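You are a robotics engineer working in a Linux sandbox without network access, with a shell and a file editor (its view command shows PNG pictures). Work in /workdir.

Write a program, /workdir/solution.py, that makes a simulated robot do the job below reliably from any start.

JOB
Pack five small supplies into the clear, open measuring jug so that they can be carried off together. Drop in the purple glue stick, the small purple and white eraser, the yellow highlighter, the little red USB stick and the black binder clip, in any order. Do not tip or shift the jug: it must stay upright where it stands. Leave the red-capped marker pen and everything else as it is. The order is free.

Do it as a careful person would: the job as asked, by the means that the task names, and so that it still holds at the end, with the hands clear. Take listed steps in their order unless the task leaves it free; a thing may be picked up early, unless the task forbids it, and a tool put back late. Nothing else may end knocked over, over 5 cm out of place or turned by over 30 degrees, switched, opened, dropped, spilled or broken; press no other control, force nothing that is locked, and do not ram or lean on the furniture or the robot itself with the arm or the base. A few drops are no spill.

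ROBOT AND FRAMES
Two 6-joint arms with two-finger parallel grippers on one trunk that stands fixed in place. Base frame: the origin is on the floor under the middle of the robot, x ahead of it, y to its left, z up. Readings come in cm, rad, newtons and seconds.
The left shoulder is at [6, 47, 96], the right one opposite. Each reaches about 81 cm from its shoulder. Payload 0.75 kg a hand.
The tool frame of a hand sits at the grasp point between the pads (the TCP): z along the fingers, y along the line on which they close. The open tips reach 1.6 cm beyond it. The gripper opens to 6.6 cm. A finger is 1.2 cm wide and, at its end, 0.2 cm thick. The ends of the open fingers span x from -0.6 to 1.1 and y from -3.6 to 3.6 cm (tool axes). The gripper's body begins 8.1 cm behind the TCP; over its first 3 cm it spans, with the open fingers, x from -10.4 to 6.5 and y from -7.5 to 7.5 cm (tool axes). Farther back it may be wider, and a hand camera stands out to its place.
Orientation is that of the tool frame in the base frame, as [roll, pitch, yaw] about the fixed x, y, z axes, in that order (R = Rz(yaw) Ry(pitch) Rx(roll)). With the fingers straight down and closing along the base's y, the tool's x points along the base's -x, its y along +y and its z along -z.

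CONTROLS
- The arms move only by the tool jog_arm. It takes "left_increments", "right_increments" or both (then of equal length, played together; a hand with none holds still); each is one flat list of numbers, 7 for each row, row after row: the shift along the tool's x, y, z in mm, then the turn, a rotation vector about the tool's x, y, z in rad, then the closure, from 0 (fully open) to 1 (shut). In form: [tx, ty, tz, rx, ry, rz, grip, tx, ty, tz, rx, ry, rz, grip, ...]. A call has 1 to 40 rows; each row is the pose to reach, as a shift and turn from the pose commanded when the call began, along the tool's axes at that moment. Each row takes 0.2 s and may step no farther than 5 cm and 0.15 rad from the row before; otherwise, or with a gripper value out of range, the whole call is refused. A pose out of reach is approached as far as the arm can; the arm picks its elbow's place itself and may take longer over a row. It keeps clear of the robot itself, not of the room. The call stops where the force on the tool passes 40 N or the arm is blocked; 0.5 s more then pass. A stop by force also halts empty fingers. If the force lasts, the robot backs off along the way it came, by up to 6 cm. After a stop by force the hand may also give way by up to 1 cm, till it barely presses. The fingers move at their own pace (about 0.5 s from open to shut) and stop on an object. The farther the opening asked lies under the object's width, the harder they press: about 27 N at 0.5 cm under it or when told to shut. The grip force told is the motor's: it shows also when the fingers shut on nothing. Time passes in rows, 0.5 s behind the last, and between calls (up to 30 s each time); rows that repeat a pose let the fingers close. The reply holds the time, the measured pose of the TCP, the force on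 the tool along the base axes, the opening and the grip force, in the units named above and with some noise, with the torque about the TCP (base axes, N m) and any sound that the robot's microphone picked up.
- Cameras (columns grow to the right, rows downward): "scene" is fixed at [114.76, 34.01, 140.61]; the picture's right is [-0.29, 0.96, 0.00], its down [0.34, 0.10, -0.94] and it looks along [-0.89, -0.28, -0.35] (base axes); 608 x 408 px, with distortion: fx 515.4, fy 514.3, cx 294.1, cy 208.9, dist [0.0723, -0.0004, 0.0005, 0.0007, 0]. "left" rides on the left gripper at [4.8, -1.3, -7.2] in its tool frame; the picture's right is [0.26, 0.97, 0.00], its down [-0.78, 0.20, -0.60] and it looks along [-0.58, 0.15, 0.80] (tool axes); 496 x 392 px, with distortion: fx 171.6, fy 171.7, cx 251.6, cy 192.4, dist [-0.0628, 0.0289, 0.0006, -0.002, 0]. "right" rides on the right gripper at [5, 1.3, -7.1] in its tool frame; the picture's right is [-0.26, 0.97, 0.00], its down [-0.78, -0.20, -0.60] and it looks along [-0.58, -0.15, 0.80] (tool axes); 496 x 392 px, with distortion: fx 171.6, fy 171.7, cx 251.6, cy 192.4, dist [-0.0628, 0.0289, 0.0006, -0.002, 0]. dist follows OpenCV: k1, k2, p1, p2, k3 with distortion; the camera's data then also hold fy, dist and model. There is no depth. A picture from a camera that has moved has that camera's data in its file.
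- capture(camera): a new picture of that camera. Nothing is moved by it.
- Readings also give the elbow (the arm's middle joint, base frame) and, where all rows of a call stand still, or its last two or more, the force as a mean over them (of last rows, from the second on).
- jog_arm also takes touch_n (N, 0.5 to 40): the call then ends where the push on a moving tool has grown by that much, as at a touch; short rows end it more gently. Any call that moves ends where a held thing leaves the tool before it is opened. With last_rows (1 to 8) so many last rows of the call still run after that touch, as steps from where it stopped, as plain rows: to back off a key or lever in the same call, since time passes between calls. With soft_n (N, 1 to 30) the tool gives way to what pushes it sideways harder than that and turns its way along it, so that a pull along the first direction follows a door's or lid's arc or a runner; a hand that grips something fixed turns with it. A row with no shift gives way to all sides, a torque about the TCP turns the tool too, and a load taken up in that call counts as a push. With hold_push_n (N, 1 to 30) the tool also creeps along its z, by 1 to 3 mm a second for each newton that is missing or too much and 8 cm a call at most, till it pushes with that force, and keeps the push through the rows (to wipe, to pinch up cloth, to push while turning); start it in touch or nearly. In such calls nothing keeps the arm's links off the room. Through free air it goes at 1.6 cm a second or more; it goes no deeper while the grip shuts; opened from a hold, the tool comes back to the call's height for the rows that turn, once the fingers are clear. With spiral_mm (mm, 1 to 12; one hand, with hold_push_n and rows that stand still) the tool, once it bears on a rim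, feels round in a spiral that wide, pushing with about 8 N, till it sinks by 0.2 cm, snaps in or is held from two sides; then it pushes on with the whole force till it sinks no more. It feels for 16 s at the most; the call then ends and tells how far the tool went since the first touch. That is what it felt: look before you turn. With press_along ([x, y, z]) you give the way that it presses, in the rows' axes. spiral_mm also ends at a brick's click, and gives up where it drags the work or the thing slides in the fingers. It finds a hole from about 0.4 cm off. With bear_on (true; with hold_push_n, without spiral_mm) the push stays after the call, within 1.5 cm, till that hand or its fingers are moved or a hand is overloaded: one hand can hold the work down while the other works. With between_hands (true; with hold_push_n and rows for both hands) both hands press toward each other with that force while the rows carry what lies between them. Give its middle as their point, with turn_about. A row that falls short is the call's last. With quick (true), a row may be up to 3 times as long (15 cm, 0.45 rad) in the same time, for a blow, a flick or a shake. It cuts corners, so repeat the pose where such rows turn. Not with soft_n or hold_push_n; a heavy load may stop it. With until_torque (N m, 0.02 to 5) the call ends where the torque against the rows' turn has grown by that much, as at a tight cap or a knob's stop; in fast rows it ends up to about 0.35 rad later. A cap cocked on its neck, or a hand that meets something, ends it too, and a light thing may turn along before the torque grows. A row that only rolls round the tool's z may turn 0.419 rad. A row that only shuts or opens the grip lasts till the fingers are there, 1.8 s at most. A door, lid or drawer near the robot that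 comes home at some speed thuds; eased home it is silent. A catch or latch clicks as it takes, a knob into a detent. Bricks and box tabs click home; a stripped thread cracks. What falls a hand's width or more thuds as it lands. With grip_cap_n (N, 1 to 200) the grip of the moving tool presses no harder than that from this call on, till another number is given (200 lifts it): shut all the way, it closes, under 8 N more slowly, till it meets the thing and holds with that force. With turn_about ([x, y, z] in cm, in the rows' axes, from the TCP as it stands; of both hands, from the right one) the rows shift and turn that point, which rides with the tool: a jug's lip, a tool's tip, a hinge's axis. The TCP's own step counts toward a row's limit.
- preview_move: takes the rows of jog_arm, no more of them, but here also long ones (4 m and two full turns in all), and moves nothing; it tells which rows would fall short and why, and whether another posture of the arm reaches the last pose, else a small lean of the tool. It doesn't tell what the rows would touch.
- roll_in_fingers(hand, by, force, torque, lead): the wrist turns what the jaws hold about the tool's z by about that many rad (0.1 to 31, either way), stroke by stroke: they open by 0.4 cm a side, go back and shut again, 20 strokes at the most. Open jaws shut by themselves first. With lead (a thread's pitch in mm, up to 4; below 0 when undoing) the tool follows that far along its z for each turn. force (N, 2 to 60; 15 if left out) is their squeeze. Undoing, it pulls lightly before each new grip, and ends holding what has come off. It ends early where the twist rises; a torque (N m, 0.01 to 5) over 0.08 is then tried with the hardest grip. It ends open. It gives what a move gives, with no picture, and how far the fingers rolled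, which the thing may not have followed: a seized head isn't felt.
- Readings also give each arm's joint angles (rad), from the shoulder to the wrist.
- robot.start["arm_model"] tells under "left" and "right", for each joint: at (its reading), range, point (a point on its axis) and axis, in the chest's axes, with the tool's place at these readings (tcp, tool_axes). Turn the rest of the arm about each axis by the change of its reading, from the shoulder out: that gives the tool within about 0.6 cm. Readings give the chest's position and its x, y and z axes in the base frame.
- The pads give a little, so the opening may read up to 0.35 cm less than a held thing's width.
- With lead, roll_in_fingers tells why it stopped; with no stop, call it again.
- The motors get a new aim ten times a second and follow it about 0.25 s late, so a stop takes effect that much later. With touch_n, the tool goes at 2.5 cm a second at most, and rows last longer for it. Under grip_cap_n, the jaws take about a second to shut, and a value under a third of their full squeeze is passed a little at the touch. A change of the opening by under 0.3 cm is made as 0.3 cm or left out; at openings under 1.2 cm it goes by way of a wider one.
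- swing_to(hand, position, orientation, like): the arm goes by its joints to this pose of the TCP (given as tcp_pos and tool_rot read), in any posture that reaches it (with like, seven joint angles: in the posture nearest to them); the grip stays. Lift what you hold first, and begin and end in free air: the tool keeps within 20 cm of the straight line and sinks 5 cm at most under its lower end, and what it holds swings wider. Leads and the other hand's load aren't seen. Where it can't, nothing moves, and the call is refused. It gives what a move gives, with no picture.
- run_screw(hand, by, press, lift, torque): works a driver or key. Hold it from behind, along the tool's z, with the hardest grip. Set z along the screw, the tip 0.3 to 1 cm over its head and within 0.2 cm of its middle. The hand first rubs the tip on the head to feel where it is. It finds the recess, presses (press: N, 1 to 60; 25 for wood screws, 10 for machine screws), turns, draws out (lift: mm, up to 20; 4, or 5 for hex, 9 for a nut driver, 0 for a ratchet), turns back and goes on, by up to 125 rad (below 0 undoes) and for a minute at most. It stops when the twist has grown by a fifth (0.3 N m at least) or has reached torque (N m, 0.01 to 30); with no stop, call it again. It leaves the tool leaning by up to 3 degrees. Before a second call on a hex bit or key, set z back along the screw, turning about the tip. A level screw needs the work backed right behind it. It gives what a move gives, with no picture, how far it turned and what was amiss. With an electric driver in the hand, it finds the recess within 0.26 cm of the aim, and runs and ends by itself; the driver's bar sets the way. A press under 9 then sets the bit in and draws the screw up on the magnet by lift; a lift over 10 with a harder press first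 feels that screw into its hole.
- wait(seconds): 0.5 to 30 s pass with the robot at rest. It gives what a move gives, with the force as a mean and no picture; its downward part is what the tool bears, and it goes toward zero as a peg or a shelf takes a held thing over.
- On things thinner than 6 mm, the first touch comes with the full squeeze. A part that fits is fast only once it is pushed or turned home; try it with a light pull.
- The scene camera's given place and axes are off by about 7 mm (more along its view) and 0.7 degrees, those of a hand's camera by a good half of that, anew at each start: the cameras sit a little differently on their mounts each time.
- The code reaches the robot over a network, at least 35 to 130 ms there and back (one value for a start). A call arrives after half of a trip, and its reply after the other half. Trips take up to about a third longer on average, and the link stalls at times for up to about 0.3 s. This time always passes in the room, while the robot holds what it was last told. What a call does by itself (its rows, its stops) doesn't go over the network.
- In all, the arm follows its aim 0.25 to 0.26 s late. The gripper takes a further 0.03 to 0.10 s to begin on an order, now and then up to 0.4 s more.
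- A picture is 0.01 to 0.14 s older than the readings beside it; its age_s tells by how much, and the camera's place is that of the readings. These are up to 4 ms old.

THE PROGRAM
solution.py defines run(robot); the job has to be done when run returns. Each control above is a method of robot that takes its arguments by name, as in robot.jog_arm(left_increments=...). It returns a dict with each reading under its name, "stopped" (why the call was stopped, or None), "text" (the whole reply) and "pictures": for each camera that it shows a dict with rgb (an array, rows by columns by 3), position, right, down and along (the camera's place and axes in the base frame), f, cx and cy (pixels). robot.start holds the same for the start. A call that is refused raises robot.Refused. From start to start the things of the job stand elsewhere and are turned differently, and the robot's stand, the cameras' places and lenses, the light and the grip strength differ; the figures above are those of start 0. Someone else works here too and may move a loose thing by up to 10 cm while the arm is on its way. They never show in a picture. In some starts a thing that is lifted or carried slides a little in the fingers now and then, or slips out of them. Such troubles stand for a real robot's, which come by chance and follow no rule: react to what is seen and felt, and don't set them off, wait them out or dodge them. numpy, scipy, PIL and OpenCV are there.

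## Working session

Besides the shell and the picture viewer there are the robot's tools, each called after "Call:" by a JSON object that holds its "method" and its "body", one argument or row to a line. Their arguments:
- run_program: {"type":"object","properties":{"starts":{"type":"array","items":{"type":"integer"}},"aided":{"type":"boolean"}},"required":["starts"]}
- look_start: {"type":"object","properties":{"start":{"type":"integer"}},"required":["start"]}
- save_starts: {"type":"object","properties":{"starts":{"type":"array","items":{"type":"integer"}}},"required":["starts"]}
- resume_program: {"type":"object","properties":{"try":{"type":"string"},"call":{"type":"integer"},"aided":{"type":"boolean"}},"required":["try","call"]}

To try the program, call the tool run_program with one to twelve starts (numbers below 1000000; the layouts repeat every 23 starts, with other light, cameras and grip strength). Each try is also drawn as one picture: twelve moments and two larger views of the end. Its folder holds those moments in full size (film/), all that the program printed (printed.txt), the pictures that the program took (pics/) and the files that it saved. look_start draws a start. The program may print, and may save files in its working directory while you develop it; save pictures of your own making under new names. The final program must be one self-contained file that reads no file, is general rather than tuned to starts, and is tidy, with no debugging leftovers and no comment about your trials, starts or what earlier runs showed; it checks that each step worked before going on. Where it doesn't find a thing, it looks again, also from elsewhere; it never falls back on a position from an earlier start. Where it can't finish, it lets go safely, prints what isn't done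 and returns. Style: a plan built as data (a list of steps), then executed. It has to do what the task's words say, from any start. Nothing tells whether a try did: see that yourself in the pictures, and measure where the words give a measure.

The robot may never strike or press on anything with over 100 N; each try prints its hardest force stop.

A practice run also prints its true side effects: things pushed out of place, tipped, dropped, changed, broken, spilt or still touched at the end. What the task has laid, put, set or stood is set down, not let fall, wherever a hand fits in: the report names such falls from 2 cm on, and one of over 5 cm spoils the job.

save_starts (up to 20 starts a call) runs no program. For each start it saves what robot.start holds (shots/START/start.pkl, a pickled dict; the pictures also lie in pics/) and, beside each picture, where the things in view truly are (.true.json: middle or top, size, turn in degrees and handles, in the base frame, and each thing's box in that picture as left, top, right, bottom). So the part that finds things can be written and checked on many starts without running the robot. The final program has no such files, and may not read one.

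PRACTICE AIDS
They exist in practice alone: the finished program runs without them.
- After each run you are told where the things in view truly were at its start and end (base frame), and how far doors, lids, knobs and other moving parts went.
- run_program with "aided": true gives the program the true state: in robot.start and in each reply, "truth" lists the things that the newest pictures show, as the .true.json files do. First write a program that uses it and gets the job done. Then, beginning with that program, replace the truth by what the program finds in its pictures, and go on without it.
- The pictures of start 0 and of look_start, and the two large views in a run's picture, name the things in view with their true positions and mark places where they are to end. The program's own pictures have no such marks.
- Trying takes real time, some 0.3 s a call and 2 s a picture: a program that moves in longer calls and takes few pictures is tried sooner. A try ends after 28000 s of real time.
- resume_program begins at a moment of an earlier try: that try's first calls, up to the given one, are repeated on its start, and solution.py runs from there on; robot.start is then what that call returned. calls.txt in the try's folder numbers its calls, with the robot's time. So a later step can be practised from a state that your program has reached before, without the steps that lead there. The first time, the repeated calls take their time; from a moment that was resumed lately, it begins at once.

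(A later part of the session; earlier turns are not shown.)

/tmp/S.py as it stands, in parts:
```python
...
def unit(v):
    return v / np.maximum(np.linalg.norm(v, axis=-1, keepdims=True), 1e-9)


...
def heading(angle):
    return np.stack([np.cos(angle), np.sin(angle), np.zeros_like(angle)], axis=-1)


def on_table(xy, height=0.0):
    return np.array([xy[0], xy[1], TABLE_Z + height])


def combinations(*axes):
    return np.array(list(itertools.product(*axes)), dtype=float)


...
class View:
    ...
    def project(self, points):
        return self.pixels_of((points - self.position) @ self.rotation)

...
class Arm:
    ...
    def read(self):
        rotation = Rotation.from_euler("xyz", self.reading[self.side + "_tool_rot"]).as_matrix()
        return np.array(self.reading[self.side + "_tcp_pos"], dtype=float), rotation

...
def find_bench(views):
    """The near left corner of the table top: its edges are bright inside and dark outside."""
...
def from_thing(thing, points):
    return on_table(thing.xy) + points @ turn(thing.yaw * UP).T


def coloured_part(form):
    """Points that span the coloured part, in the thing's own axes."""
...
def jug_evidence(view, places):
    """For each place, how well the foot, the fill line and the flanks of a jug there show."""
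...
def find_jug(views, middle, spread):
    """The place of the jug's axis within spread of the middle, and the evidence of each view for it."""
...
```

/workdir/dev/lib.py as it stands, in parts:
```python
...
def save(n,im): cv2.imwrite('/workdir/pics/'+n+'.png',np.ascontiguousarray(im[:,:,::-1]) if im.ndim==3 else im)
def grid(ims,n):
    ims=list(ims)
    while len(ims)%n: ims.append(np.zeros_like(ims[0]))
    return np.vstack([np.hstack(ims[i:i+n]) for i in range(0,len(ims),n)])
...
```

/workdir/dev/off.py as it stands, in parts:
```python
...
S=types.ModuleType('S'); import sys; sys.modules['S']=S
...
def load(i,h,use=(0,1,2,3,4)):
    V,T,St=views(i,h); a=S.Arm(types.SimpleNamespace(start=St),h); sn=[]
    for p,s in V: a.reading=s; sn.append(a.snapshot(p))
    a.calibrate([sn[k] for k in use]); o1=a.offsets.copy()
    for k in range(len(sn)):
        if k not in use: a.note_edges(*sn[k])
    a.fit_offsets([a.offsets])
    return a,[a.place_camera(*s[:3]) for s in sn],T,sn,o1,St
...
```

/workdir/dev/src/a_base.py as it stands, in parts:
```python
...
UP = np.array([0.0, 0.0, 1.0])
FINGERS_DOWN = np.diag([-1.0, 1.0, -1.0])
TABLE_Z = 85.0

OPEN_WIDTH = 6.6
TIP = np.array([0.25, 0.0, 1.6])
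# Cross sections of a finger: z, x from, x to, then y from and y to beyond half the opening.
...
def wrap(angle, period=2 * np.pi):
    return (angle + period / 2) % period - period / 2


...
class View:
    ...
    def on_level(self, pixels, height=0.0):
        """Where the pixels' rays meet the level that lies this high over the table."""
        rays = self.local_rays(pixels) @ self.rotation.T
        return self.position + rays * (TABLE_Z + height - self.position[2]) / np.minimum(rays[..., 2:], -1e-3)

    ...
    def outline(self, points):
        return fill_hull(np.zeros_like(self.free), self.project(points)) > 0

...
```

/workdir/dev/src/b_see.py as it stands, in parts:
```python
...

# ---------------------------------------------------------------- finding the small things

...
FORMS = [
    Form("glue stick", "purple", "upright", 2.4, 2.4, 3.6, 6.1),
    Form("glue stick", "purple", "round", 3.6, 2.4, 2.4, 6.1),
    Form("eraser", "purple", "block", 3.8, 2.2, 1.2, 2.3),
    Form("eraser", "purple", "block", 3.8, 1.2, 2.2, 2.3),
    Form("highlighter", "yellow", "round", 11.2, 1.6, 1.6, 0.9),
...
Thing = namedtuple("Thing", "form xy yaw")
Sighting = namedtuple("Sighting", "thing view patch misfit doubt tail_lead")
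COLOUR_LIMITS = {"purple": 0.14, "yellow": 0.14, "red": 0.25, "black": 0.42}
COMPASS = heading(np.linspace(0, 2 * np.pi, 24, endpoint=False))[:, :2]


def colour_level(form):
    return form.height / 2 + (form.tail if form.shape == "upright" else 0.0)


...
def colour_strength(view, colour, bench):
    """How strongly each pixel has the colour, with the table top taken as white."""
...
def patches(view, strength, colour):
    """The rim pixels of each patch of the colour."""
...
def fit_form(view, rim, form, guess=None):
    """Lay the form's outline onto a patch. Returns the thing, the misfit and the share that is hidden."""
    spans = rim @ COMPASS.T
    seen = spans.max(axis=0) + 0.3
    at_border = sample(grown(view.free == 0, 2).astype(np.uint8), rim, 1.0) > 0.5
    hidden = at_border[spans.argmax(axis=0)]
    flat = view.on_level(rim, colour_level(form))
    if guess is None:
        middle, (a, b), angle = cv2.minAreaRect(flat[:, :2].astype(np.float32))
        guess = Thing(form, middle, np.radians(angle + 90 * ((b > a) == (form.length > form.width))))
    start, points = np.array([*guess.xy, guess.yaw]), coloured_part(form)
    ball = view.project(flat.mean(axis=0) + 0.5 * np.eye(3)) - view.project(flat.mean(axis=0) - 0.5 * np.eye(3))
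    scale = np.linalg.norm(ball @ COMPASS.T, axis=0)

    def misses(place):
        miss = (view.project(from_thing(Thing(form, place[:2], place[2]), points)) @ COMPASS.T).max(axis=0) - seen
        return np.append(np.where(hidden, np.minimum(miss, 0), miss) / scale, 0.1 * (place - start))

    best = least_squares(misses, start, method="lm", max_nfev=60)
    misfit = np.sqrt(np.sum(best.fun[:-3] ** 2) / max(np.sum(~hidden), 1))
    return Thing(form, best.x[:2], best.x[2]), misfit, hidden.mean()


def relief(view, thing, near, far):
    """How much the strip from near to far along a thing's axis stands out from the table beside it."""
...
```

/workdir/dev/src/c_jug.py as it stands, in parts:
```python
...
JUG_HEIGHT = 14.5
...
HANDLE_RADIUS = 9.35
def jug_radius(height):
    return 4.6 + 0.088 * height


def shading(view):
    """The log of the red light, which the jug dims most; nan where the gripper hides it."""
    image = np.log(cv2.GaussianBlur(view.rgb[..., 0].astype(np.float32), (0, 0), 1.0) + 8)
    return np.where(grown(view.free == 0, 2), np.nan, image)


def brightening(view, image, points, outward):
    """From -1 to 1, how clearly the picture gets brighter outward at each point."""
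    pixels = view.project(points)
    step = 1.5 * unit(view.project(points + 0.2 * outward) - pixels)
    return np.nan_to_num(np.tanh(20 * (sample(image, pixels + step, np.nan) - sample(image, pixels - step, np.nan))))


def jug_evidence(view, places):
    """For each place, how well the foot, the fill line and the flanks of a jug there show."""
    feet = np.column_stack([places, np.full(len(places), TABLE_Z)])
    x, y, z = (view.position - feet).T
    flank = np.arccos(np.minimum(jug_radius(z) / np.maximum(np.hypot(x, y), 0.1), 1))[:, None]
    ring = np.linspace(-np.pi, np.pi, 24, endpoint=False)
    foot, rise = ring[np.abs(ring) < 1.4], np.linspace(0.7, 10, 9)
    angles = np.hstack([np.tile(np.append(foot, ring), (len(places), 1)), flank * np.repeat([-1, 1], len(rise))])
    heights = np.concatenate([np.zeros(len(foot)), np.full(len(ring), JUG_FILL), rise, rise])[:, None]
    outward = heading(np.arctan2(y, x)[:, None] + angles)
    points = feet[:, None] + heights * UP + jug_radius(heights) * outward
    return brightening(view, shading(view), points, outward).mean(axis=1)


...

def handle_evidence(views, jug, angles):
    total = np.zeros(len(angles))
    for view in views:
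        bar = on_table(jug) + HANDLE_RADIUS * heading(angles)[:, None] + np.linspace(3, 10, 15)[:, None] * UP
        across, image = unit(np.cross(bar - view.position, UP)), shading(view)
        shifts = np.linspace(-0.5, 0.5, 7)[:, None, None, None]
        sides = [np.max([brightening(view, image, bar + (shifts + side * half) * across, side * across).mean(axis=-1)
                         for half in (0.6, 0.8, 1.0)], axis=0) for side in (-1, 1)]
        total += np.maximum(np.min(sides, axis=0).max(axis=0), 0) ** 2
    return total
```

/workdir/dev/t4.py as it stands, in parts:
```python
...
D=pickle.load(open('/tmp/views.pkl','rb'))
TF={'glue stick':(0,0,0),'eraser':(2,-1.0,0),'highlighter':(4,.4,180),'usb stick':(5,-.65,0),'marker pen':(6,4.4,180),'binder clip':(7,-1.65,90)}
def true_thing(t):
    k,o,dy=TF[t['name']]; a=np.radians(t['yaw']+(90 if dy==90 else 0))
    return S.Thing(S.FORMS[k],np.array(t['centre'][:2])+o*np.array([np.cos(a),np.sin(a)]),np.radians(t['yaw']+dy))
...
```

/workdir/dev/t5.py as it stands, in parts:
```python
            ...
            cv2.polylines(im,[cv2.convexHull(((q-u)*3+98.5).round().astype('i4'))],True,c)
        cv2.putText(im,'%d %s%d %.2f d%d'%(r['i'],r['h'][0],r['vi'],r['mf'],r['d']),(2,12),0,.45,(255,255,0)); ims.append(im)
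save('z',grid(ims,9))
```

```bash
cd /workdir/dev; ls /tmp/views_c.pkl; cat > t9.py <<'E'
from t4 import *
D=pickle.load(open('/tmp/views_c.pkl','rb'))
sample=S.sample
def mk(kind):
  def br(view,image,points,outward):
    pixels=view.project(points); step=S.unit(view.project(points+0.2*outward)-pixels)
    s=lambda k:sample(image,pixels+k*step,np.nan)
    g=s(1.5)-s(-1.5)
    if kind==0: r=np.tanh(20*g)
    if kind==1: r=np.tanh(20*g)/(1+(g/.4)**4)
    if kind==2: r=np.tanh(30*(g-(s(4.5)-s(-4.5))/3))/(1+(g/.4)**4)
    if kind==3: r=np.tanh(30*(g-np.maximum(s(4.5)-s(1.5),0)))/(1+(g/.4)**4)
    if kind==4: r=np.tanh(50*(g-(s(4.5)-s(-4.5))/3))/(1+(g/.3)**4)
    return np.nan_to_num(r)
  return br
def jc(i):
    J=D[i,'T']['measuring jug']; a=np.radians(J['yaw']); return (S.on_table(J['centre'][:2])-1.4*S.heading(a))[:2],a
if __name__=='__main__':
 print([ (jc(i)[0]-np.array(D[i,'T']['marker pen']['centre'][:2])+[14,-31]).round(0).tolist() for i in range(12)])
 for kind in range(5):
  S.brightening=mk(kind); R=[]
  for i in range(12):
    c,a=jc(i); b=np.array(D[i,'T']['marker pen']['centre'][:2])+[-14,31]
    for h in('left','right'):
      for k in(2,4,8,9,11):
        v=D[i,h][k]; P=b+S.combinations(np.arange(3,30,.5),np.arange(-85,-30,.5)); e=S.jug_evidence(v,P)
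        q,t=S.find_jug([v],c,(2,2)); u=S.unit(c-v.position[:2]); d=q-c
        R.append([k,t[0],e[np.linalg.norm(P-c,axis=1)>3].max(),d@u,u[0]*d[1]-u[1]*d[0]])
  R=np.array(R); print(kind,'true',np.percentile(R[:,1],[5,25,50]),'false',np.percentile(R[:,2],[50,90,100]),'wins',(R[:,1]>R[:,2]).mean())
  for k in(2,4,8,9,11): r=R[R[:,0]==k]; print('    ',k,r[:,1].min().round(2),np.median(r[:,3:],0),r[:,3:].std(0),abs(r[:,3:]).max(0))
E
python t9.py
```

```text
/tmp/views_c.pkl
[[7.0, -57.0], [11.0, -57.0], [11.0, -59.0], [9.0, -58.0], [11.0, -59.0], [12.0, -60.0], [16.0, -50.0], [10.0, -61.0], [10.0, -60.0], [13.0, -59.0], [5.0, -62.0], [18.0, -57.0]]
0 true [0.49 0.61 0.67] false [0.57 0.65 0.75] wins 0.8333333333333334
     2 0.27 [-0.58 -0.04] [0.58 0.18] [2.56 0.38]
     4 0.24 [ 0.03 -0.13] [0.51 0.25] [1.45 0.7 ]
     8 0.53 [-0.09 -0.07] [0.22 0.22] [0.49 0.49]
     9 0.59 [-0.39 -0.07] [0.24 0.25] [0.72 0.68]
     11 0.63 [ 0.08 -0.05] [0.19 0.21] [0.46 0.48]
1 true [0.46 0.58 0.63] false [0.49 0.55 0.62] wins 0.9
     2 0.26 [-0.56 -0.05] [0.6  0.25] [2.56 0.43]
     4 0.22 [ 0.1  -0.06] [0.55 0.46] [1.75 1.87]
     8 0.49 [-0.14 -0.07] [0.23 0.28] [0.53 0.58]
     9 0.52 [-0.42 -0.11] [0.25 0.25] [0.8  0.68]
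     11 0.59 [ 0.13 -0.07] [0.26 0.25] [0.53 0.56]
2 true [0.29 0.4  0.46] false [0.36 0.46 0.5 ] wins 0.8166666666666667
     2 0.15 [-0.31  0.05] [0.56 0.19] [2.26 0.39]
     4 0.13 [-0.   -0.09] [0.49 0.2 ] [1.55 0.57]
     8 0.3 [-0.3  -0.16] [0.81 0.45] [2.03 1.13]
     9 0.26 [-0.32 -0.14] [0.56 0.38] [1.84 1.35]
     11 0.36 [-0.1  -0.09] [0.57 0.42] [1.93 1.27]
3 true [0.25 0.35 0.41] false [0.27 0.35 0.43] wins 0.8916666666666667
     2 0.2 [-0.98 -0.02] [0.66 0.14] [2.47 0.33]
     4 0.18 [-1.2  -0.03] [0.98 0.35] [2.41 1.17]
     8 0.24 [-1.51 -0.03] [0.9  0.36] [2.26 1.31]
     9 0.3 [-0.64 -0.1 ] [0.31 0.27] [1.34 0.61]
     11 0.22 [-1.5  -0.13] [0.45 0.22] [2.32 0.44]
4 true [0.24 0.37 0.43] false [0.39 0.5  0.53] wins 0.5916666666666667
     2 0.14 [-0.33  0.07] [0.74 0.23] [2.24 0.61]
     4 0.1 [ 0.   -0.07] [0.63 0.28] [1.96 0.96]
     8 0.24 [-0.36 -0.13] [1.1  0.54] [2.49 1.18]
     9 0.21 [-0.35 -0.07] [0.74 0.74] [2.17 2.51]
     11 0.28 [-0.02 -0.15] [0.7  0.49] [1.99 1.35]
```

```bash
cd /workdir/dev; cat > t9b.py <<'E'
from t9 import *
def mk(kind):
  def br(view,image,points,outward):
    pixels=view.project(points); step=S.unit(view.project(points+0.2*outward)-pixels); side=step[...,::-1]*[1,-1]
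    s=lambda k:sample(image,pixels+k,np.nan)
    g=s(1.5*step)-s(-1.5*step); t=s(1.5*side)-s(-1.5*side)
    if kind==0: r=np.tanh(20*g)
    if kind==1: r=np.tanh(20*g)/(1+(g/.4)**4)
    if kind==2: r=g*abs(g)/(g*g+3*t*t+.03**2)/(1+(g/.4)**4)
    if kind==3: r=g*abs(g)/(g*g+3*t*t+.03**2)
    if kind==4: r=g/np.sqrt(g*g+3*t*t+.03**2)/(1+(g/.3)**4)
    return np.nan_to_num(r)
  return br
for kind in range(5):
  S.brightening=mk(kind); R=[]
  for i in range(12):
    c,a=jc(i); b=np.array(D[i,'T']['marker pen']['centre'][:2])+[-14,31]
    for h in('left','right'):
      for k in(2,4,8,9,11):
        v=D[i,h][k]; P=b+S.combinations(np.arange(3,24,.5),np.arange(-80,-35,.5)); e=S.jug_evidence(v,P)
        q,t=S.find_jug([v],c,(2,2)); u=S.unit(c-v.position[:2]); d=q-c
        R.append([k,t[0],e[np.linalg.norm(P-c,axis=1)>4].max(),d@u,u[0]*d[1]-u[1]*d[0]])
  R=np.array(R); print(kind,'true',np.percentile(R[:,1],[5,25,50]),'false',np.percentile(R[:,2],[50,90,100]),'wins',(R[:,1]>R[:,2]).mean())
  for k in(2,4,8,9,11): r=R[R[:,0]==k]; print('    ',k,r[:,1].min().round(2),(r[:,1]-r[:,2]).min().round(2),np.median(r[:,3:],0),r[:,3:].std(0),abs(r[:,3:]).max(0))
E
python t9b.py
```

```text
0 true [0.49 0.61 0.67] false [0.38 0.47 0.58] wins 0.9833333333333333
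     2 0.27 -0.03 [-0.58 -0.04] [0.58 0.18] [2.56 0.38]
     4 0.24 -0.12 [ 0.03 -0.13] [0.51 0.25] [1.45 0.7 ]
     8 0.53 0.18 [-0.09 -0.07] [0.22 0.22] [0.49 0.49]
     9 0.59 0.17 [-0.39 -0.07] [0.24 0.25] [0.72 0.68]
     11 0.63 0.25 [ 0.08 -0.05] [0.19 0.21] [0.46 0.48]
1 true [0.46 0.58 0.63] false [0.38 0.45 0.51] wins 0.975
     2 0.26 -0.04 [-0.56 -0.05] [0.6  0.25] [2.56 0.43]
     4 0.22 -0.18 [ 0.1  -0.06] [0.55 0.46] [1.75 1.87]
     8 0.49 0.14 [-0.14 -0.07] [0.23 0.28] [0.53 0.58]
     9 0.52 0.17 [-0.42 -0.11] [0.25 0.25] [0.8  0.68]
     11 0.59 0.23 [ 0.13 -0.07] [0.26 0.25] [0.53 0.56]
2 true [0.34 0.48 0.54] false [0.26 0.32 0.37] wins 0.9833333333333333
     2 0.17 -0.08 [-0.52 -0.04] [0.37 0.23] [1.58 0.58]
     4 0.15 -0.14 [-0.04 -0.05] [0.53 0.28] [1.63 0.65]
     8 0.45 0.17 [-0.25  0.05] [0.22 0.28] [0.64 0.49]
     9 0.34 0.08 [-0.38 -0.14] [0.41 0.34] [1.98 1.22]
     11 0.53 0.23 [-0.02 -0.14] [0.28 0.29] [0.81 0.62]
3 true [0.37 0.51 0.58] false [0.27 0.33 0.41] wins 0.975
     2 0.18 -0.07 [-0.63 -0.03] [0.38 0.16] [1.58 0.45]
     4 0.16 -0.13 [-0.02 -0.12] [0.43 0.24] [1.42 0.65]
     8 0.49 0.22 [-0.19 -0.12] [0.21 0.23] [0.57 0.49]
     9 0.51 0.22 [-0.38 -0.08] [0.27 0.23] [0.78 0.56]
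     11 0.56 0.27 [-0.01 -0.12] [0.27 0.24] [0.8  0.48]
4 true [0.37 0.48 0.54] false [0.35 0.43 0.52] wins 0.9416666666666667
     2 0.22 -0.09 [-0.63  0.07] [0.54 0.31] [2.42 0.72]
     4 0.16 -0.24 [-0.22  0.  ] [0.73 0.31] [2.31 0.65]
     8 0.44 0.03 [-0.16 -0.02] [0.46 0.3 ] [1.69 0.62]
     9 0.32 -0.01 [-0.49 -0.13] [0.47 0.35] [1.98 1.22]
     11 0.53 0.1 [ 0.1  -0.15] [0.54 0.25] [1.9  0.59]
```

```bash
cd /workdir/dev; python - <<'E'
p='src/c_jug.py'; s=open(p).read()
a=s.index('def brightening'); b=s.index('def jug_evidence')
s=s[:a]+'''def brightening(view, image, points, outward):
    """From -1 to 1, how clearly an edge that is brighter outward runs through each point."""
    pixels = view.project(points)
    normal = 1.5 * unit(view.project(points + 0.2 * outward) - pixels)
    across, along = (sample(image, pixels + step, np.nan) - sample(image, pixels - step, np.nan)
                     for step in (normal, normal[..., ::-1] * [1, -1]))
    return np.nan_to_num(across * np.abs(across) / (across ** 2 + 3 * along ** 2 + 0.03 ** 2))


'''+s[b:]
open(p,'w').write(s)
E
cat > t8.py <<'E'
from t4 import *
an=np.radians(np.arange(0,360,4.)); rows=[]
for i in range(12):
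    J=D[i,'T']['measuring jug']; a=np.radians(J['yaw']); c=(S.on_table(J['centre'][:2])-1.4*S.heading(a))[:2]
    b=S.find_bench(D[i,'left'][:4]+D[i,'right'][:4]); H=0; per=[]
    for h in('left','right'):
        V=D[i,h]; t=time.time(); p,e=S.find_jug(V[:5],np.array([b[0]+13.5,0]),(10.5,22))
        print(i,h[0],p-c,e,end=' | ')
        p,e=S.find_jug([V[k] for k in(2,3,4,8,9)],p,(2,2)); print(p-c,end='  ')
        for k in(0,2,3,4,8,9,11):
            per.append(S.handle_evidence([V[k]],p,an+a+np.pi))
    p,e=S.find_jug(D[i,'scene'],c,(3,3)); per.append(S.handle_evidence(D[i,'scene'],p,an+a+np.pi))
    H=np.sum(per[:-1],0); rows+=per+[H/H.max()*.6,H*0+1]
    d=np.abs(an-np.pi); print('scene',p-c,e,' handle err %.0f best %.2f other %.2f'%(np.degrees(an[H.argmax()]-np.pi),H.max(),H[d>.5].max()))
save('z',cv2.resize((np.array(rows)*400).clip(0,255).astype('u1'),None,fx=8,fy=4,interpolation=0))
E
python t8.py
```

```text
0 l [-0.03 -0.21] [0.05 0.03 0.44 0.5  0.62] | [-0.13 -0.51]  0 r [-0.23 -0.61] [0.26 0.   0.36 0.41 0.35] | [-0.43 -0.21]  scene [3.1 2.4] [0.27]  handle err -4 best 2.78 other 1.28
1 l [-0.01 -0.53] [ 0.06 -0.02  0.4   0.56  0.62] | [-0.01 -0.83]  1 r [ 0.09 -0.63] [0.32 0.06 0.4  0.53 0.48] | [ 0.19 -0.73]  scene [ 0.5 -2.1] [0.33]  handle err 0 best 4.27 other 1.17
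2 l [0.08 0.5 ] [0.07 0.13 0.44 0.53 0.61] | [-0.02  0.9 ]  2 r [-0.02 -0.3 ] [0.2  0.   0.39 0.57 0.33] | [-0.02  0.2 ]  scene [2.5 2.5] [0.47]  handle err 0 best 1.45 other 0.49
3 l [-0.11 -0.53] [0.05 0.   0.29 0.6  0.32] | [-0.11 -0.73]  3 r [-0.31  0.37] [0.37 0.22 0.51 0.58 0.55] | [-0.51  0.47]  scene [2.3 1.2] [0.49]  handle err 0 best 1.81 other 0.59
4 l [0.47 1.5 ] [0.12 0.15 0.51 0.48 0.63] | [0.47 1.  ]  4 r [-0.43 -0.4 ] [0.41 0.12 0.46 0.55 0.62] | [-0.43 -0.4 ]  scene [-3.1 -1.4] [0.44]  handle err 4 best 2.33 other 0.64
5 l [ 0.05 -0.01] [0.   0.18 0.49 0.56 0.6 ] | [-0.05 -0.01]  5 r [-0.55 -1.11] [0.42 0.   0.42 0.49 0.37] | [-0.25 -1.11]  scene [1.9 1.5] [0.5]  handle err 0 best 3.44 other 0.66
6 l [0.16 0.27] [0.21 0.16 0.65 0.61 0.34] | [0.16 0.07]  6 r [ 0.06 -1.33] [0.   0.02 0.12 0.48 0.41] | [ 0.16 -0.43]  scene [-1.4 -3.6] [0.41]  handle err 32 best 1.41 other 1.41
7 l [0.19 0.75] [0.   0.   0.39 0.46 0.35] | [0.19 0.05]  7 r [-0.01 -0.05] [0.3  0.32 0.56 0.53 0.48] | [-0.11  0.05]  scene [1.1 1.1] [0.52]  handle err -4 best 2.03 other 0.53
8 l [ 0.13 -0.14] [0.08 0.11 0.54 0.44 0.65] | [0.03 0.06]  8 r [ 0.03 -1.14] [0.33 0.03 0.47 0.52 0.43] | [ 0.03 -0.94]  scene [3.4 2.2] [0.44]  handle err 0 best 1.50 other 1.36
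9 l [-0.04  0.59] [0.13 0.14 0.51 0.53 0.51] | [-0.04  0.49]  9 r [ 0.16 -0.11] [0.1  0.06 0.29 0.54 0.51] | [0.16 0.09]  scene [2.3 2.9] [0.39]  handle err 0 best 3.32 other 0.54
10 l [0.1  0.43] [0.   0.   0.36 0.29 0.12] | [-0.1  -0.57]  10 r [ 0.6  -0.37] [0.52 0.24 0.37 0.38 0.46] | [ 0.3  -0.27]  scene [-3.5 -1.3] [0.43]  handle err 0 best 4.28 other 2.57
11 l [-0.2   0.75] [0.04 0.16 0.19 0.48 0.55] | [-0.1   0.65]  11 r [-0.1  -0.65] [0.2  0.21 0.38 0.46 0.53] | [ 0.   -0.45]  scene [-2.1 -3.6] [0.33]  handle err 0 best 3.18 other 1.46
```

View /workdir/pics/z.png

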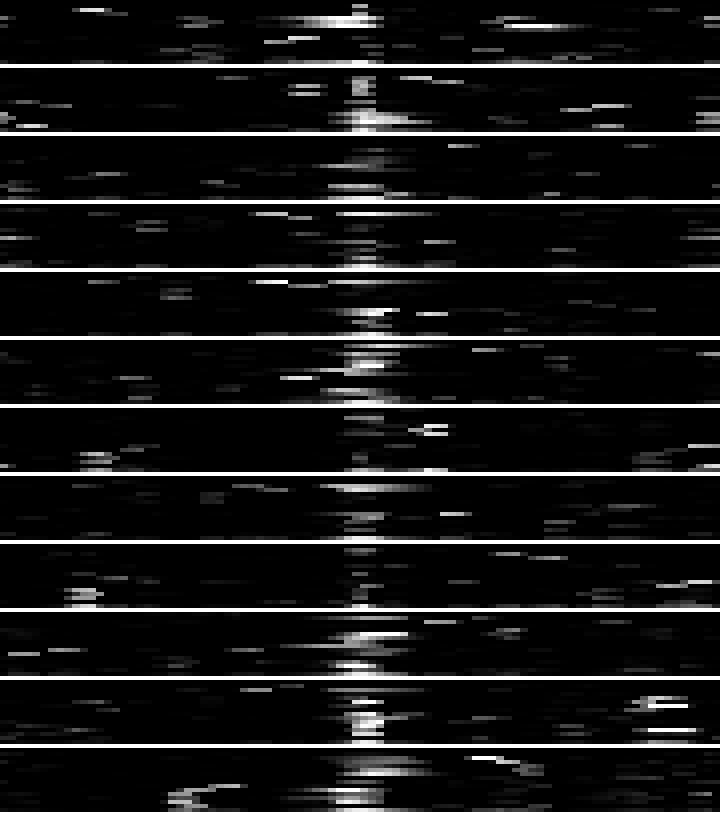

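```bash
cd /workdir/dev; python - <<'E'
import re
p='src/c_jug.py'; s=open(p).read()
a=s.index('def handle_evidence')
s=s[:a]+'''def find_handle(views, jug):
    """Each direction in which the jug's handle may stand: an upright strip, darker than its sides."""
    angles = np.radians(np.arange(0.0, 360, 6))
    bar = on_table(jug) + HANDLE_RADIUS * heading(angles)[:, None] + np.linspace(3, 10, 15)[:, None] * UP
    shifts = np.linspace(-0.6, 0.6, 9)[:, None, None, None]
    votes = {view.camera: np.zeros(len(angles)) for view in views}
    for view in views:
        across, image = unit(np.cross(bar - view.position, UP)), shading(view)
        sides = [np.max([brightening(view, image, bar + (shifts + side * half) * across, side * across).mean(axis=-1)
                         for half in (0.6, 0.8, 1.0)], axis=0) for side in (-1, 1)]
        votes[view.camera] += np.clip(np.min(sides, axis=0).max(axis=0), 0, 0.45) ** 2
    total = np.sum(np.sqrt(list(votes.values())), axis=0)
    return angles[total >= 0.87 * total.max()]


def jug_outline(view, jug, height=JUG_HEIGHT, margin=0.0):
    rings = [np.column_stack([jug + (jug_radius(z) + margin) * COMPASS, np.full(len(COMPASS), TABLE_Z + z)])
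             for z in (0, height)]
    return view.outline(np.vstack(rings))


'''
open('src/b2_jug.py','w').write(s)
import os; os.remove(p)
s=open('src/b_see.py').read(); a=s.index('# ---------------------------------------------------------------- finding the small')
open('src/b1_bench.py','w').write(s[:a]); s=s[a:]; os.remove('src/b_see.py')
s=s.replace('COMPASS = heading(np.linspace(0, 2 * np.pi, 24, endpoint=False))[:, :2]\n','')
s=s.replace('"block", 3.8,','"block", 3.6,').replace('1.2, 2.3)','1.2, 2.5)').replace('2.2, 2.3)','2.2, 2.5)').replace('axis=0) + 0.3','axis=0) + 0.6')
s=s.replace('"thing view patch misfit doubt tail_lead"','"thing patch quality weight"')
s+='''def tail_match(view, thing):
    """From 0 to 1, how clearly the tail shows where it should, with bare table at both ends."""
    end, tail = thing.form.length / 2, thing.form.tail
    if thing.form.shape == "upright":
        return 0.8
    strips = [(end + 0.3 * tail, end + 0.85 * tail), (end + tail + 1.2, end + tail + 3.5), (-end - 0.7, -end - 2.7)]
    reliefs = np.array([relief(view, thing, *strip) for strip in strips]) ** 2
    on_tail, beyond, before = np.nan_to_num(reliefs / (reliefs + 0.15 ** 2), nan=0.35)
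    return (0.2 + 0.8 * on_tail) * (1 - 0.5 * beyond) * (1 - 0.5 * before)


def sightings(view, forms, bench, jug):
    """Every way to read a patch of the picture as one of the forms, on the table outside the jug."""
    behind_jug = jug_outline(view, jug).astype(np.uint8)
    for colour in sorted({form.colour for form in forms}):
        for number, rim in enumerate(patches(view, colour_strength(view, colour, bench), colour)):
            if sample(behind_jug, rim).mean() > 0.6:
                continue
            for form in forms:
                flat = view.on_level(rim, colour_level(form))
                depth, across = (flat.mean(axis=0)[:2] - bench) * [1, -1]
                distance = np.linalg.norm(flat.mean(axis=0) - view.position)
                if (form.colour != colour or distance > 48 or not 0 < depth < BENCH_DEPTH or across < 0
                        or not 1.2 < np.linalg.norm(np.ptp(flat, axis=0)) < 20):
                    continue
                thing, misfit, hidden = fit_form(view, rim, form)
                match, yaw = max((tail_match(view, thing._replace(yaw=yaw)), yaw)
                                 for yaw in (thing.yaw, thing.yaw + np.pi))
                quality = match * (1 - hidden) ** 2 / (1 + (misfit / 0.28) ** 2) ** 2
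                if quality > 0.03:
                    yield Sighting(thing._replace(yaw=yaw), (view, colour, number), quality, quality / distance ** 2)


def identify(seen, known):
    """The things that explain the sightings best, each with its support; a patch counts only once."""
    def group(one):
        return [other for other in seen if other.thing.form == one.thing.form
                and np.linalg.norm(other.thing.xy - one.thing.xy) < 2.0]

    def support(one):
        last = known.get(one.thing.form.name)
        expected = last and last.form == one.thing.form and np.linalg.norm(last.xy - one.thing.xy) < 2.5
        return sum(other.quality for other in group(one)) * (3 if expected else 1)

    found = {}
    while seen:
        best = max(seen, key=support)
        members = group(best)
        weights = np.array([one.weight for one in members])
        ways = np.exp(1j * np.array([one.thing.yaw for one in members]))
        axis = np.sqrt(weights @ ways ** 2)
        yaw = np.angle(axis if (weights @ ways / axis).real > 0 else -axis)
        form, used = best.thing.form, {one.patch for one in members}
        thing = Thing(form, np.average([one.thing.xy for one in members], axis=0, weights=weights), yaw)
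        found[form.name] = thing, support(best)
        seen = [one for one in seen if one.thing.form.name != form.name and one.patch not in used]
    return found


'''
open('src/b3_things.py','w').write(s)
s=open('src/a_base.py').read()
s=s.replace('TABLE_Z = 85.0\n','TABLE_Z = 85.0\nBENCH_DEPTH = 38.0\nCOMPASS = np.array([[np.cos(angle), np.sin(angle)] for angle in np.radians(np.arange(0, 360, 15))])\n')
open('src/a_base.py','w').write(s)
E
cat > t10.py <<'E'
from t4 import *
from t9 import jc
single=[]
for i in range(12):
    T=D[i,'T']; b=S.find_bench(D[i,'left'][:4]+D[i,'right'][:4]); c,a=jc(i); TT={t.form.name:t for t in [true_thing(T[n]) for n in TF]}
    t0=time.time(); seen={(h,k):list(S.sightings(D[i,h][k],S.FORMS,b,c)) for h in('left','right') for k in range(13)}; dt=(time.time()-t0)/26
    f=S.identify(sum([seen[h,k] for h in('left','right') for k in(0,1,2,3,4,9)],[]),{})
    print(i,'%.2f'%dt,np.degrees(S.wrap(S.find_handle([D[i,h][k] for h in('left','right') for k in(0,1,2,3,4,9,11)],c)-a)).round(),' '.join('%s %.1f/%.0f/%.1f%s'%(n[:4],np.linalg.norm(f[n][0].xy-t.xy),np.degrees(S.wrap(f[n][0].yaw-t.yaw)),f[n][1],'' if f[n][0].form==t.form else ' FORM') if n in f else n+' MISSING' for n,t in TT.items()))
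    for key,s in seen.items():
        for n,(t,q) in S.identify(s,{}).items():
            ok=np.linalg.norm(t.xy-TT[n].xy)<2.5 and t.form==TT[n].form; single.append((n,ok,q))
            if not ok and q>.2: print('      wrong',key,n,S.FORMS.index(t.form),t.xy-b,TT[n].xy-b,round(q,2))
for n in TT: print(n,np.percentile([q for m,ok,q in single if m==n and ok],[10,25,50,90]))
E
python t10.py
```

```text
0 0.06 [-4.  2.] glue 0.3/-68/2.7 eras 0.4/2/0.8 high 0.3/-180/1.8 USB  0.3/-180/0.9 mark 0.3/-1/1.4 bind 0.3/-0/1.6
      wrong ('left', 7) eraser 3 [  4.83 -41.8 ] [  4.71 -41.86] 0.41
      wrong ('left', 8) USB stick 5 [ 19.53 -31.46] [  3.14 -72.25] 0.38
1 0.06 [-6.  0.] glue 0.6/77/3.1 eras 0.4/1/1.8 high 0.3/0/2.5 USB  53.5/52/1.0 mark 54.1/-52/0.4 bind 0.6/3/2.0
      wrong ('left', 2) USB stick 5 [ 19.   -31.23] [  3.65 -82.59] 0.45
      wrong ('left', 8) USB stick 5 [ 18.78 -31.39] [  3.65 -82.59] 0.38
      wrong ('left', 11) USB stick 5 [ 18.75 -31.41] [  3.65 -82.59] 0.42
      wrong ('right', 0) marker pen 6 [  3.83 -83.07] [ 18.35 -30.88] 0.2
      wrong ('right', 7) marker pen 6 [  3.87 -82.89] [ 18.35 -30.88] 0.31
2 0.07 [-2.  4.] glue 0.3/148/2.8 eras 0.5/0/0.3 high 0.4/0/2.2 USB  0.3/0/2.7 mark 0.2/-0/1.5 bind 0.4/1/1.2
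      wrong ('left', 2) USB stick 5 [ 18.97 -30.16] [  9.25 -80.23] 0.44
      wrong ('left', 8) USB stick 5 [ 19.2  -29.81] [  9.25 -80.23] 0.36
      wrong ('left', 8) binder clip 7 [ 31.27 -34.85] [  5.52 -87.35] 0.34
      wrong ('left', 11) USB stick 5 [ 19.15 -29.92] [  9.25 -80.23] 0.38
      wrong ('left', 11) binder clip 7 [ 30.25 -35.25] [  5.52 -87.35] 0.26
      wrong ('right', 10) USB stick 5 [ 19.05 -28.68] [  9.25 -80.23] 0.35
3 0.06 [-3.  3.  9. -9.] glue 0.0/24/3.8 eras 0.5/-1/1.4 FORM high 0.9/1/2.2 USB  0.9/-0/3.4 mark 0.4/-1/1.6 bind 0.8/-1/1.8
      wrong ('left', 2) eraser 3 [ 19.9  -38.02] [ 20.04 -37.66] 0.43
      wrong ('left', 2) USB stick 5 [ 19.48 -31.33] [  5.59 -71.84] 0.42
      wrong ('left', 3) eraser 3 [ 19.96 -37.82] [ 20.04 -37.66] 0.36
      wrong ('left', 4) eraser 3 [ 19.85 -38.12] [ 20.04 -37.66] 0.44
      wrong ('left', 8) glue stick 1 [ 19.6  -38.32] [ 21.41 -43.6 ] 0.37
      wrong ('left', 11) glue stick 1 [ 19.65 -38.27] [ 21.41 -43.6 ] 0.45
      wrong ('right', 9) binder clip 7 [  7.32 -51.51] [  8.43 -83.65] 0.29
      wrong ('right', 10) USB stick 5 [ 19.82 -27.86] [  5.59 -71.84] 0.44
4 0.07 [ 4. 10. -2.] glue 0.7/138/3.7 eras 0.8/-1/1.4 high 0.3/-0/3.3 USB  0.2/1/3.4 mark 0.9/-1/1.6 bind 0.4/-1/2.5
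      wrong ('left', 1) USB stick 5 [ 19.42 -30.56] [  7.94 -74.32] 0.41
      wrong ('left', 1) binder clip 7 [ 17.58 -43.8 ] [ 10.1  -82.58] 0.31
      wrong ('left', 2) binder clip 8 [ 16.94 -40.35] [ 10.1  -82.58] 0.36
      wrong ('left', 3) binder clip 8 [ 14.89 -43.02] [ 10.1  -82.58] 0.23
      wrong ('left', 7) binder clip 7 [ 16.15 -42.92] [ 10.1  -82.58] 0.34
      wrong ('left', 8) USB stick 5 [ 19.9  -30.12] [  7.94 -74.32] 0.44
      wrong ('left', 8) eraser 3 [ 14.96 -46.39] [ 14.45 -47.28] 0.38
      wrong ('left', 9) eraser 3 [ 14.63 -46.72] [ 14.45 -47.28] 0.72
      wrong ('left', 11) eraser 3 [ 14.8  -46.35] [ 14.45 -47.28] 0.36
      wrong ('left', 12) binder clip 7 [ 13.34 -55.77] [ 10.1  -82.58] 0.24
      wrong ('right', 6) binder clip 7 [ 36.55 -91.74] [ 10.1  -82.58] 0.24
5 0.06 [-8. -2.  4. 10.] glue 0.3/83/3.6 eras 0.4/1/2.2 high 0.4/179/2.4 USB  0.4/-1/2.4 mark 0.1/0/1.5 bind 0.6/-0/1.9
      wrong ('left', 3) eraser 3 [  9.9  -47.03] [  9.81 -46.92] 0.32
6 0.06 [0. 6.] glue 0.4/86/2.6 eras 0.3/2/0.7 high 0.2/1/4.2 USB  0.3/3/2.5 mark 0.5/-1/2.2 bind 0.2/-1/1.7
      wrong ('left', 2) glue stick 1 [  1.86 -37.77] [ 26.11 -32.65] 0.34
      wrong ('left', 6) binder clip 7 [ 30.54 -35.5 ] [ 18.83 -90.27] 0.32
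7 0.06 [-2.  4. -8.] glue 0.2/2/3.8 eras 0.3/0/0.6 high 0.3/0/2.0 USB  0.4/1/3.1 mark 0.3/-0/2.1 bind 0.4/-2/1.6
      wrong ('left', 4) USB stick 5 [ 18.83 -31.09] [ 16.67 -77.72] 0.62
      wrong ('left', 6) USB stick 5 [ 18.71 -31.12] [ 16.67 -77.72] 0.41
      wrong ('left', 8) glue stick 1 [  4.07 -47.61] [ 24.61 -49.27] 0.35
      wrong ('right', 3) binder clip 8 [  8.26 -80.15] [  7.11 -80.16] 0.28
8 0.06 [-2.  4.] glue 0.2/110/4.0 eras 0.3/1/0.7 high 0.4/0/2.8 USB  0.4/1/3.6 mark 0.2/-0/1.6 bind 0.4/5/1.8
      wrong ('left', 1) USB stick 5 [ 18.85 -30.74] [ 11.96 -75.52] 0.42
9 0.06 [-7. -1.  5.] glue 0.2/-31/1.7 eras 0.3/-0/1.4 high 0.3/-0/2.8 USB  0.2/4/0.8 mark 0.3/-0/1.8 bind 0.4/2/0.9
      wrong ('left', 3) glue stick 0 [ 12.67 -32.94] [  4.58 -46.05] 0.43
      wrong ('right', 0) marker pen 6 [  2.73 -78.06] [ 18.48 -31.15] 0.29
      wrong ('right', 7) marker pen 6 [  2.86 -77.84] [ 18.48 -31.15] 0.22
      wrong ('right', 12) binder clip 7 [ 37.86 -92.07] [ 22.45 -88.25] 0.34
10 0.06 [ 3. -9. -3.] glue 0.6/133/2.4 eras 0.5/2/0.9 high 0.4/-1/2.8 USB  0.4/-1/3.8 mark 0.5/-1/2.0 bind 0.6/-1/0.7
      wrong ('left', 4) eraser 3 [  3.25 -43.42] [  3.05 -43.11] 0.43
      wrong ('left', 4) USB stick 5 [ 18.28 -31.17] [ 20.5  -75.75] 0.41
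      wrong ('left', 5) eraser 3 [  3.01 -43.32] [  3.05 -43.11] 0.37
      wrong ('left', 6) USB stick 5 [ 18.3  -31.28] [ 20.5  -75.75] 0.54
      wrong ('left', 8) USB stick 5 [ 18.37 -31.1 ] [ 20.5  -75.75] 0.43
      wrong ('left', 11) USB stick 5 [ 18.32 -31.21] [ 20.5  -75.75] 0.36
      wrong ('right', 10) USB stick 5 [ 18.3  -30.08] [ 20.5  -75.75] 0.44
11 0.07 [-8. -2.  4. 10.] glue 0.3/-125/1.3 eras 0.2/2/2.6 high 0.1/179/2.1 USB  0.1/-2/4.1 mark 0.2/-1/1.5 bind 0.1/2/2.1
      wrong ('left', 2) USB stick 5 [ 19.1  -30.62] [  5.2  -68.04] 0.32
      wrong ('left', 6) binder clip 7 [ 27.88 -35.95] [ 13.76 -86.38] 0.23
      wrong ('left', 7) eraser 3 [ 11.56 -44.86] [ 11.59 -45.49] 0.2
      wrong ('right', 2) eraser 3 [ 11.78 -46.  ] [ 11.59 -45.49] 0.22
      wrong ('right', 4) eraser 3 [ 11.58 -45.74] [ 11.59 -45.49] 0.46
      wrong ('right', 5) eraser 3 [ 11.44 -45.81] [ 11.59 -45.49] 0.28
      wrong ('right', 9) eraser 3 [ 11.58 -45.8 ] [ 11.59 -45.49] 0.47
      wrong ('right', 11) eraser 3 [ 11.68 -45.86] [ 11.59 -45.49] 0.38
glue stick [0.18 0.42 0.65 0.75]
eraser [0.08 0.15 0.35 0.65]
highlighter [0.16 0.22 0.58 0.78]
USB stick [0.11 0.34 0.62 0.8 ]
marker pen [0.39 0.46 0.55 0.75]
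binder clip [0.09 0.32 0.52 0.71]
```

```bash
cd /workdir/dev; cat > t11.py <<'E'
from t4 import *
from t9 import jc
cases=[(0,'left',8,'marker pen'),(1,'left',2,'marker pen'),(7,'left',4,'marker pen'),(10,'left',6,'marker pen'),(4,'left',1,'marker pen'),(1,'right',7,'usb stick'),(0,'right',4,'usb stick'),(3,'left',2,'eraser'),(3,'left',4,'eraser'),(3,'left',11,'eraser'),(4,'left',9,'eraser'),(11,'right',4,'eraser'),(2,'left',4,'eraser'),(7,'left',8,'eraser'),(8,'left',4,'eraser'),(9,'left',3,'eraser'),(4,'left',2,'glue stick'),(10,'right',3,'binder clip')]
ims=[]
for i,h,k,n in cases:
    v=D[i,h][k]; t=true_thing(D[i,'T'][n]); b=np.array(D[i,'T']['marker pen']['centre'][:2])+[-14,31]
    st=S.colour_strength(v,t.form.colour,b); u=v.project(S.on_table(t.xy,S.colour_level(t.form)))
    rim=min(S.patches(v,st,t.form.colour),key=lambda q:np.linalg.norm(q.mean(0)-u)); th,mf,hid=S.fit_form(v,rim,t.form); th=th._replace(yaw=t.yaw+S.wrap(th.yaw-t.yaw,np.pi))
    im=cv2.resize(cv2.getRectSubPix(v.rgb,(84,84),tuple(map(float,u))),None,fx=3,fy=3,interpolation=cv2.INTER_CUBIC)
    for q,c in((rim,(0,255,0)),(v.project(S.from_thing(th,S.coloured_part(t.form))),(0,200,255))):
        cv2.polylines(im,[cv2.convexHull(((q-u)*3+125.5).round().astype('i4'))],True,c)
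    end,tail=t.form.length/2,t.form.tail; strips = [(end + 0.3 * tail, end + 0.85 * tail), (end + tail + 1.2, end + tail + 3.5), (-end - 0.7, -end - 2.7)]
    cv2.putText(im,'%d %s%d %.2f '%(i,h[0],k,mf)+' '.join('%.2f'%S.relief(v,th,*s) for s in strips),(2,12),0,.45,(255,255,0)); ims.append(im)
save('z',grid(ims,6))
E
python t11.py
```

```text
(no output)
```

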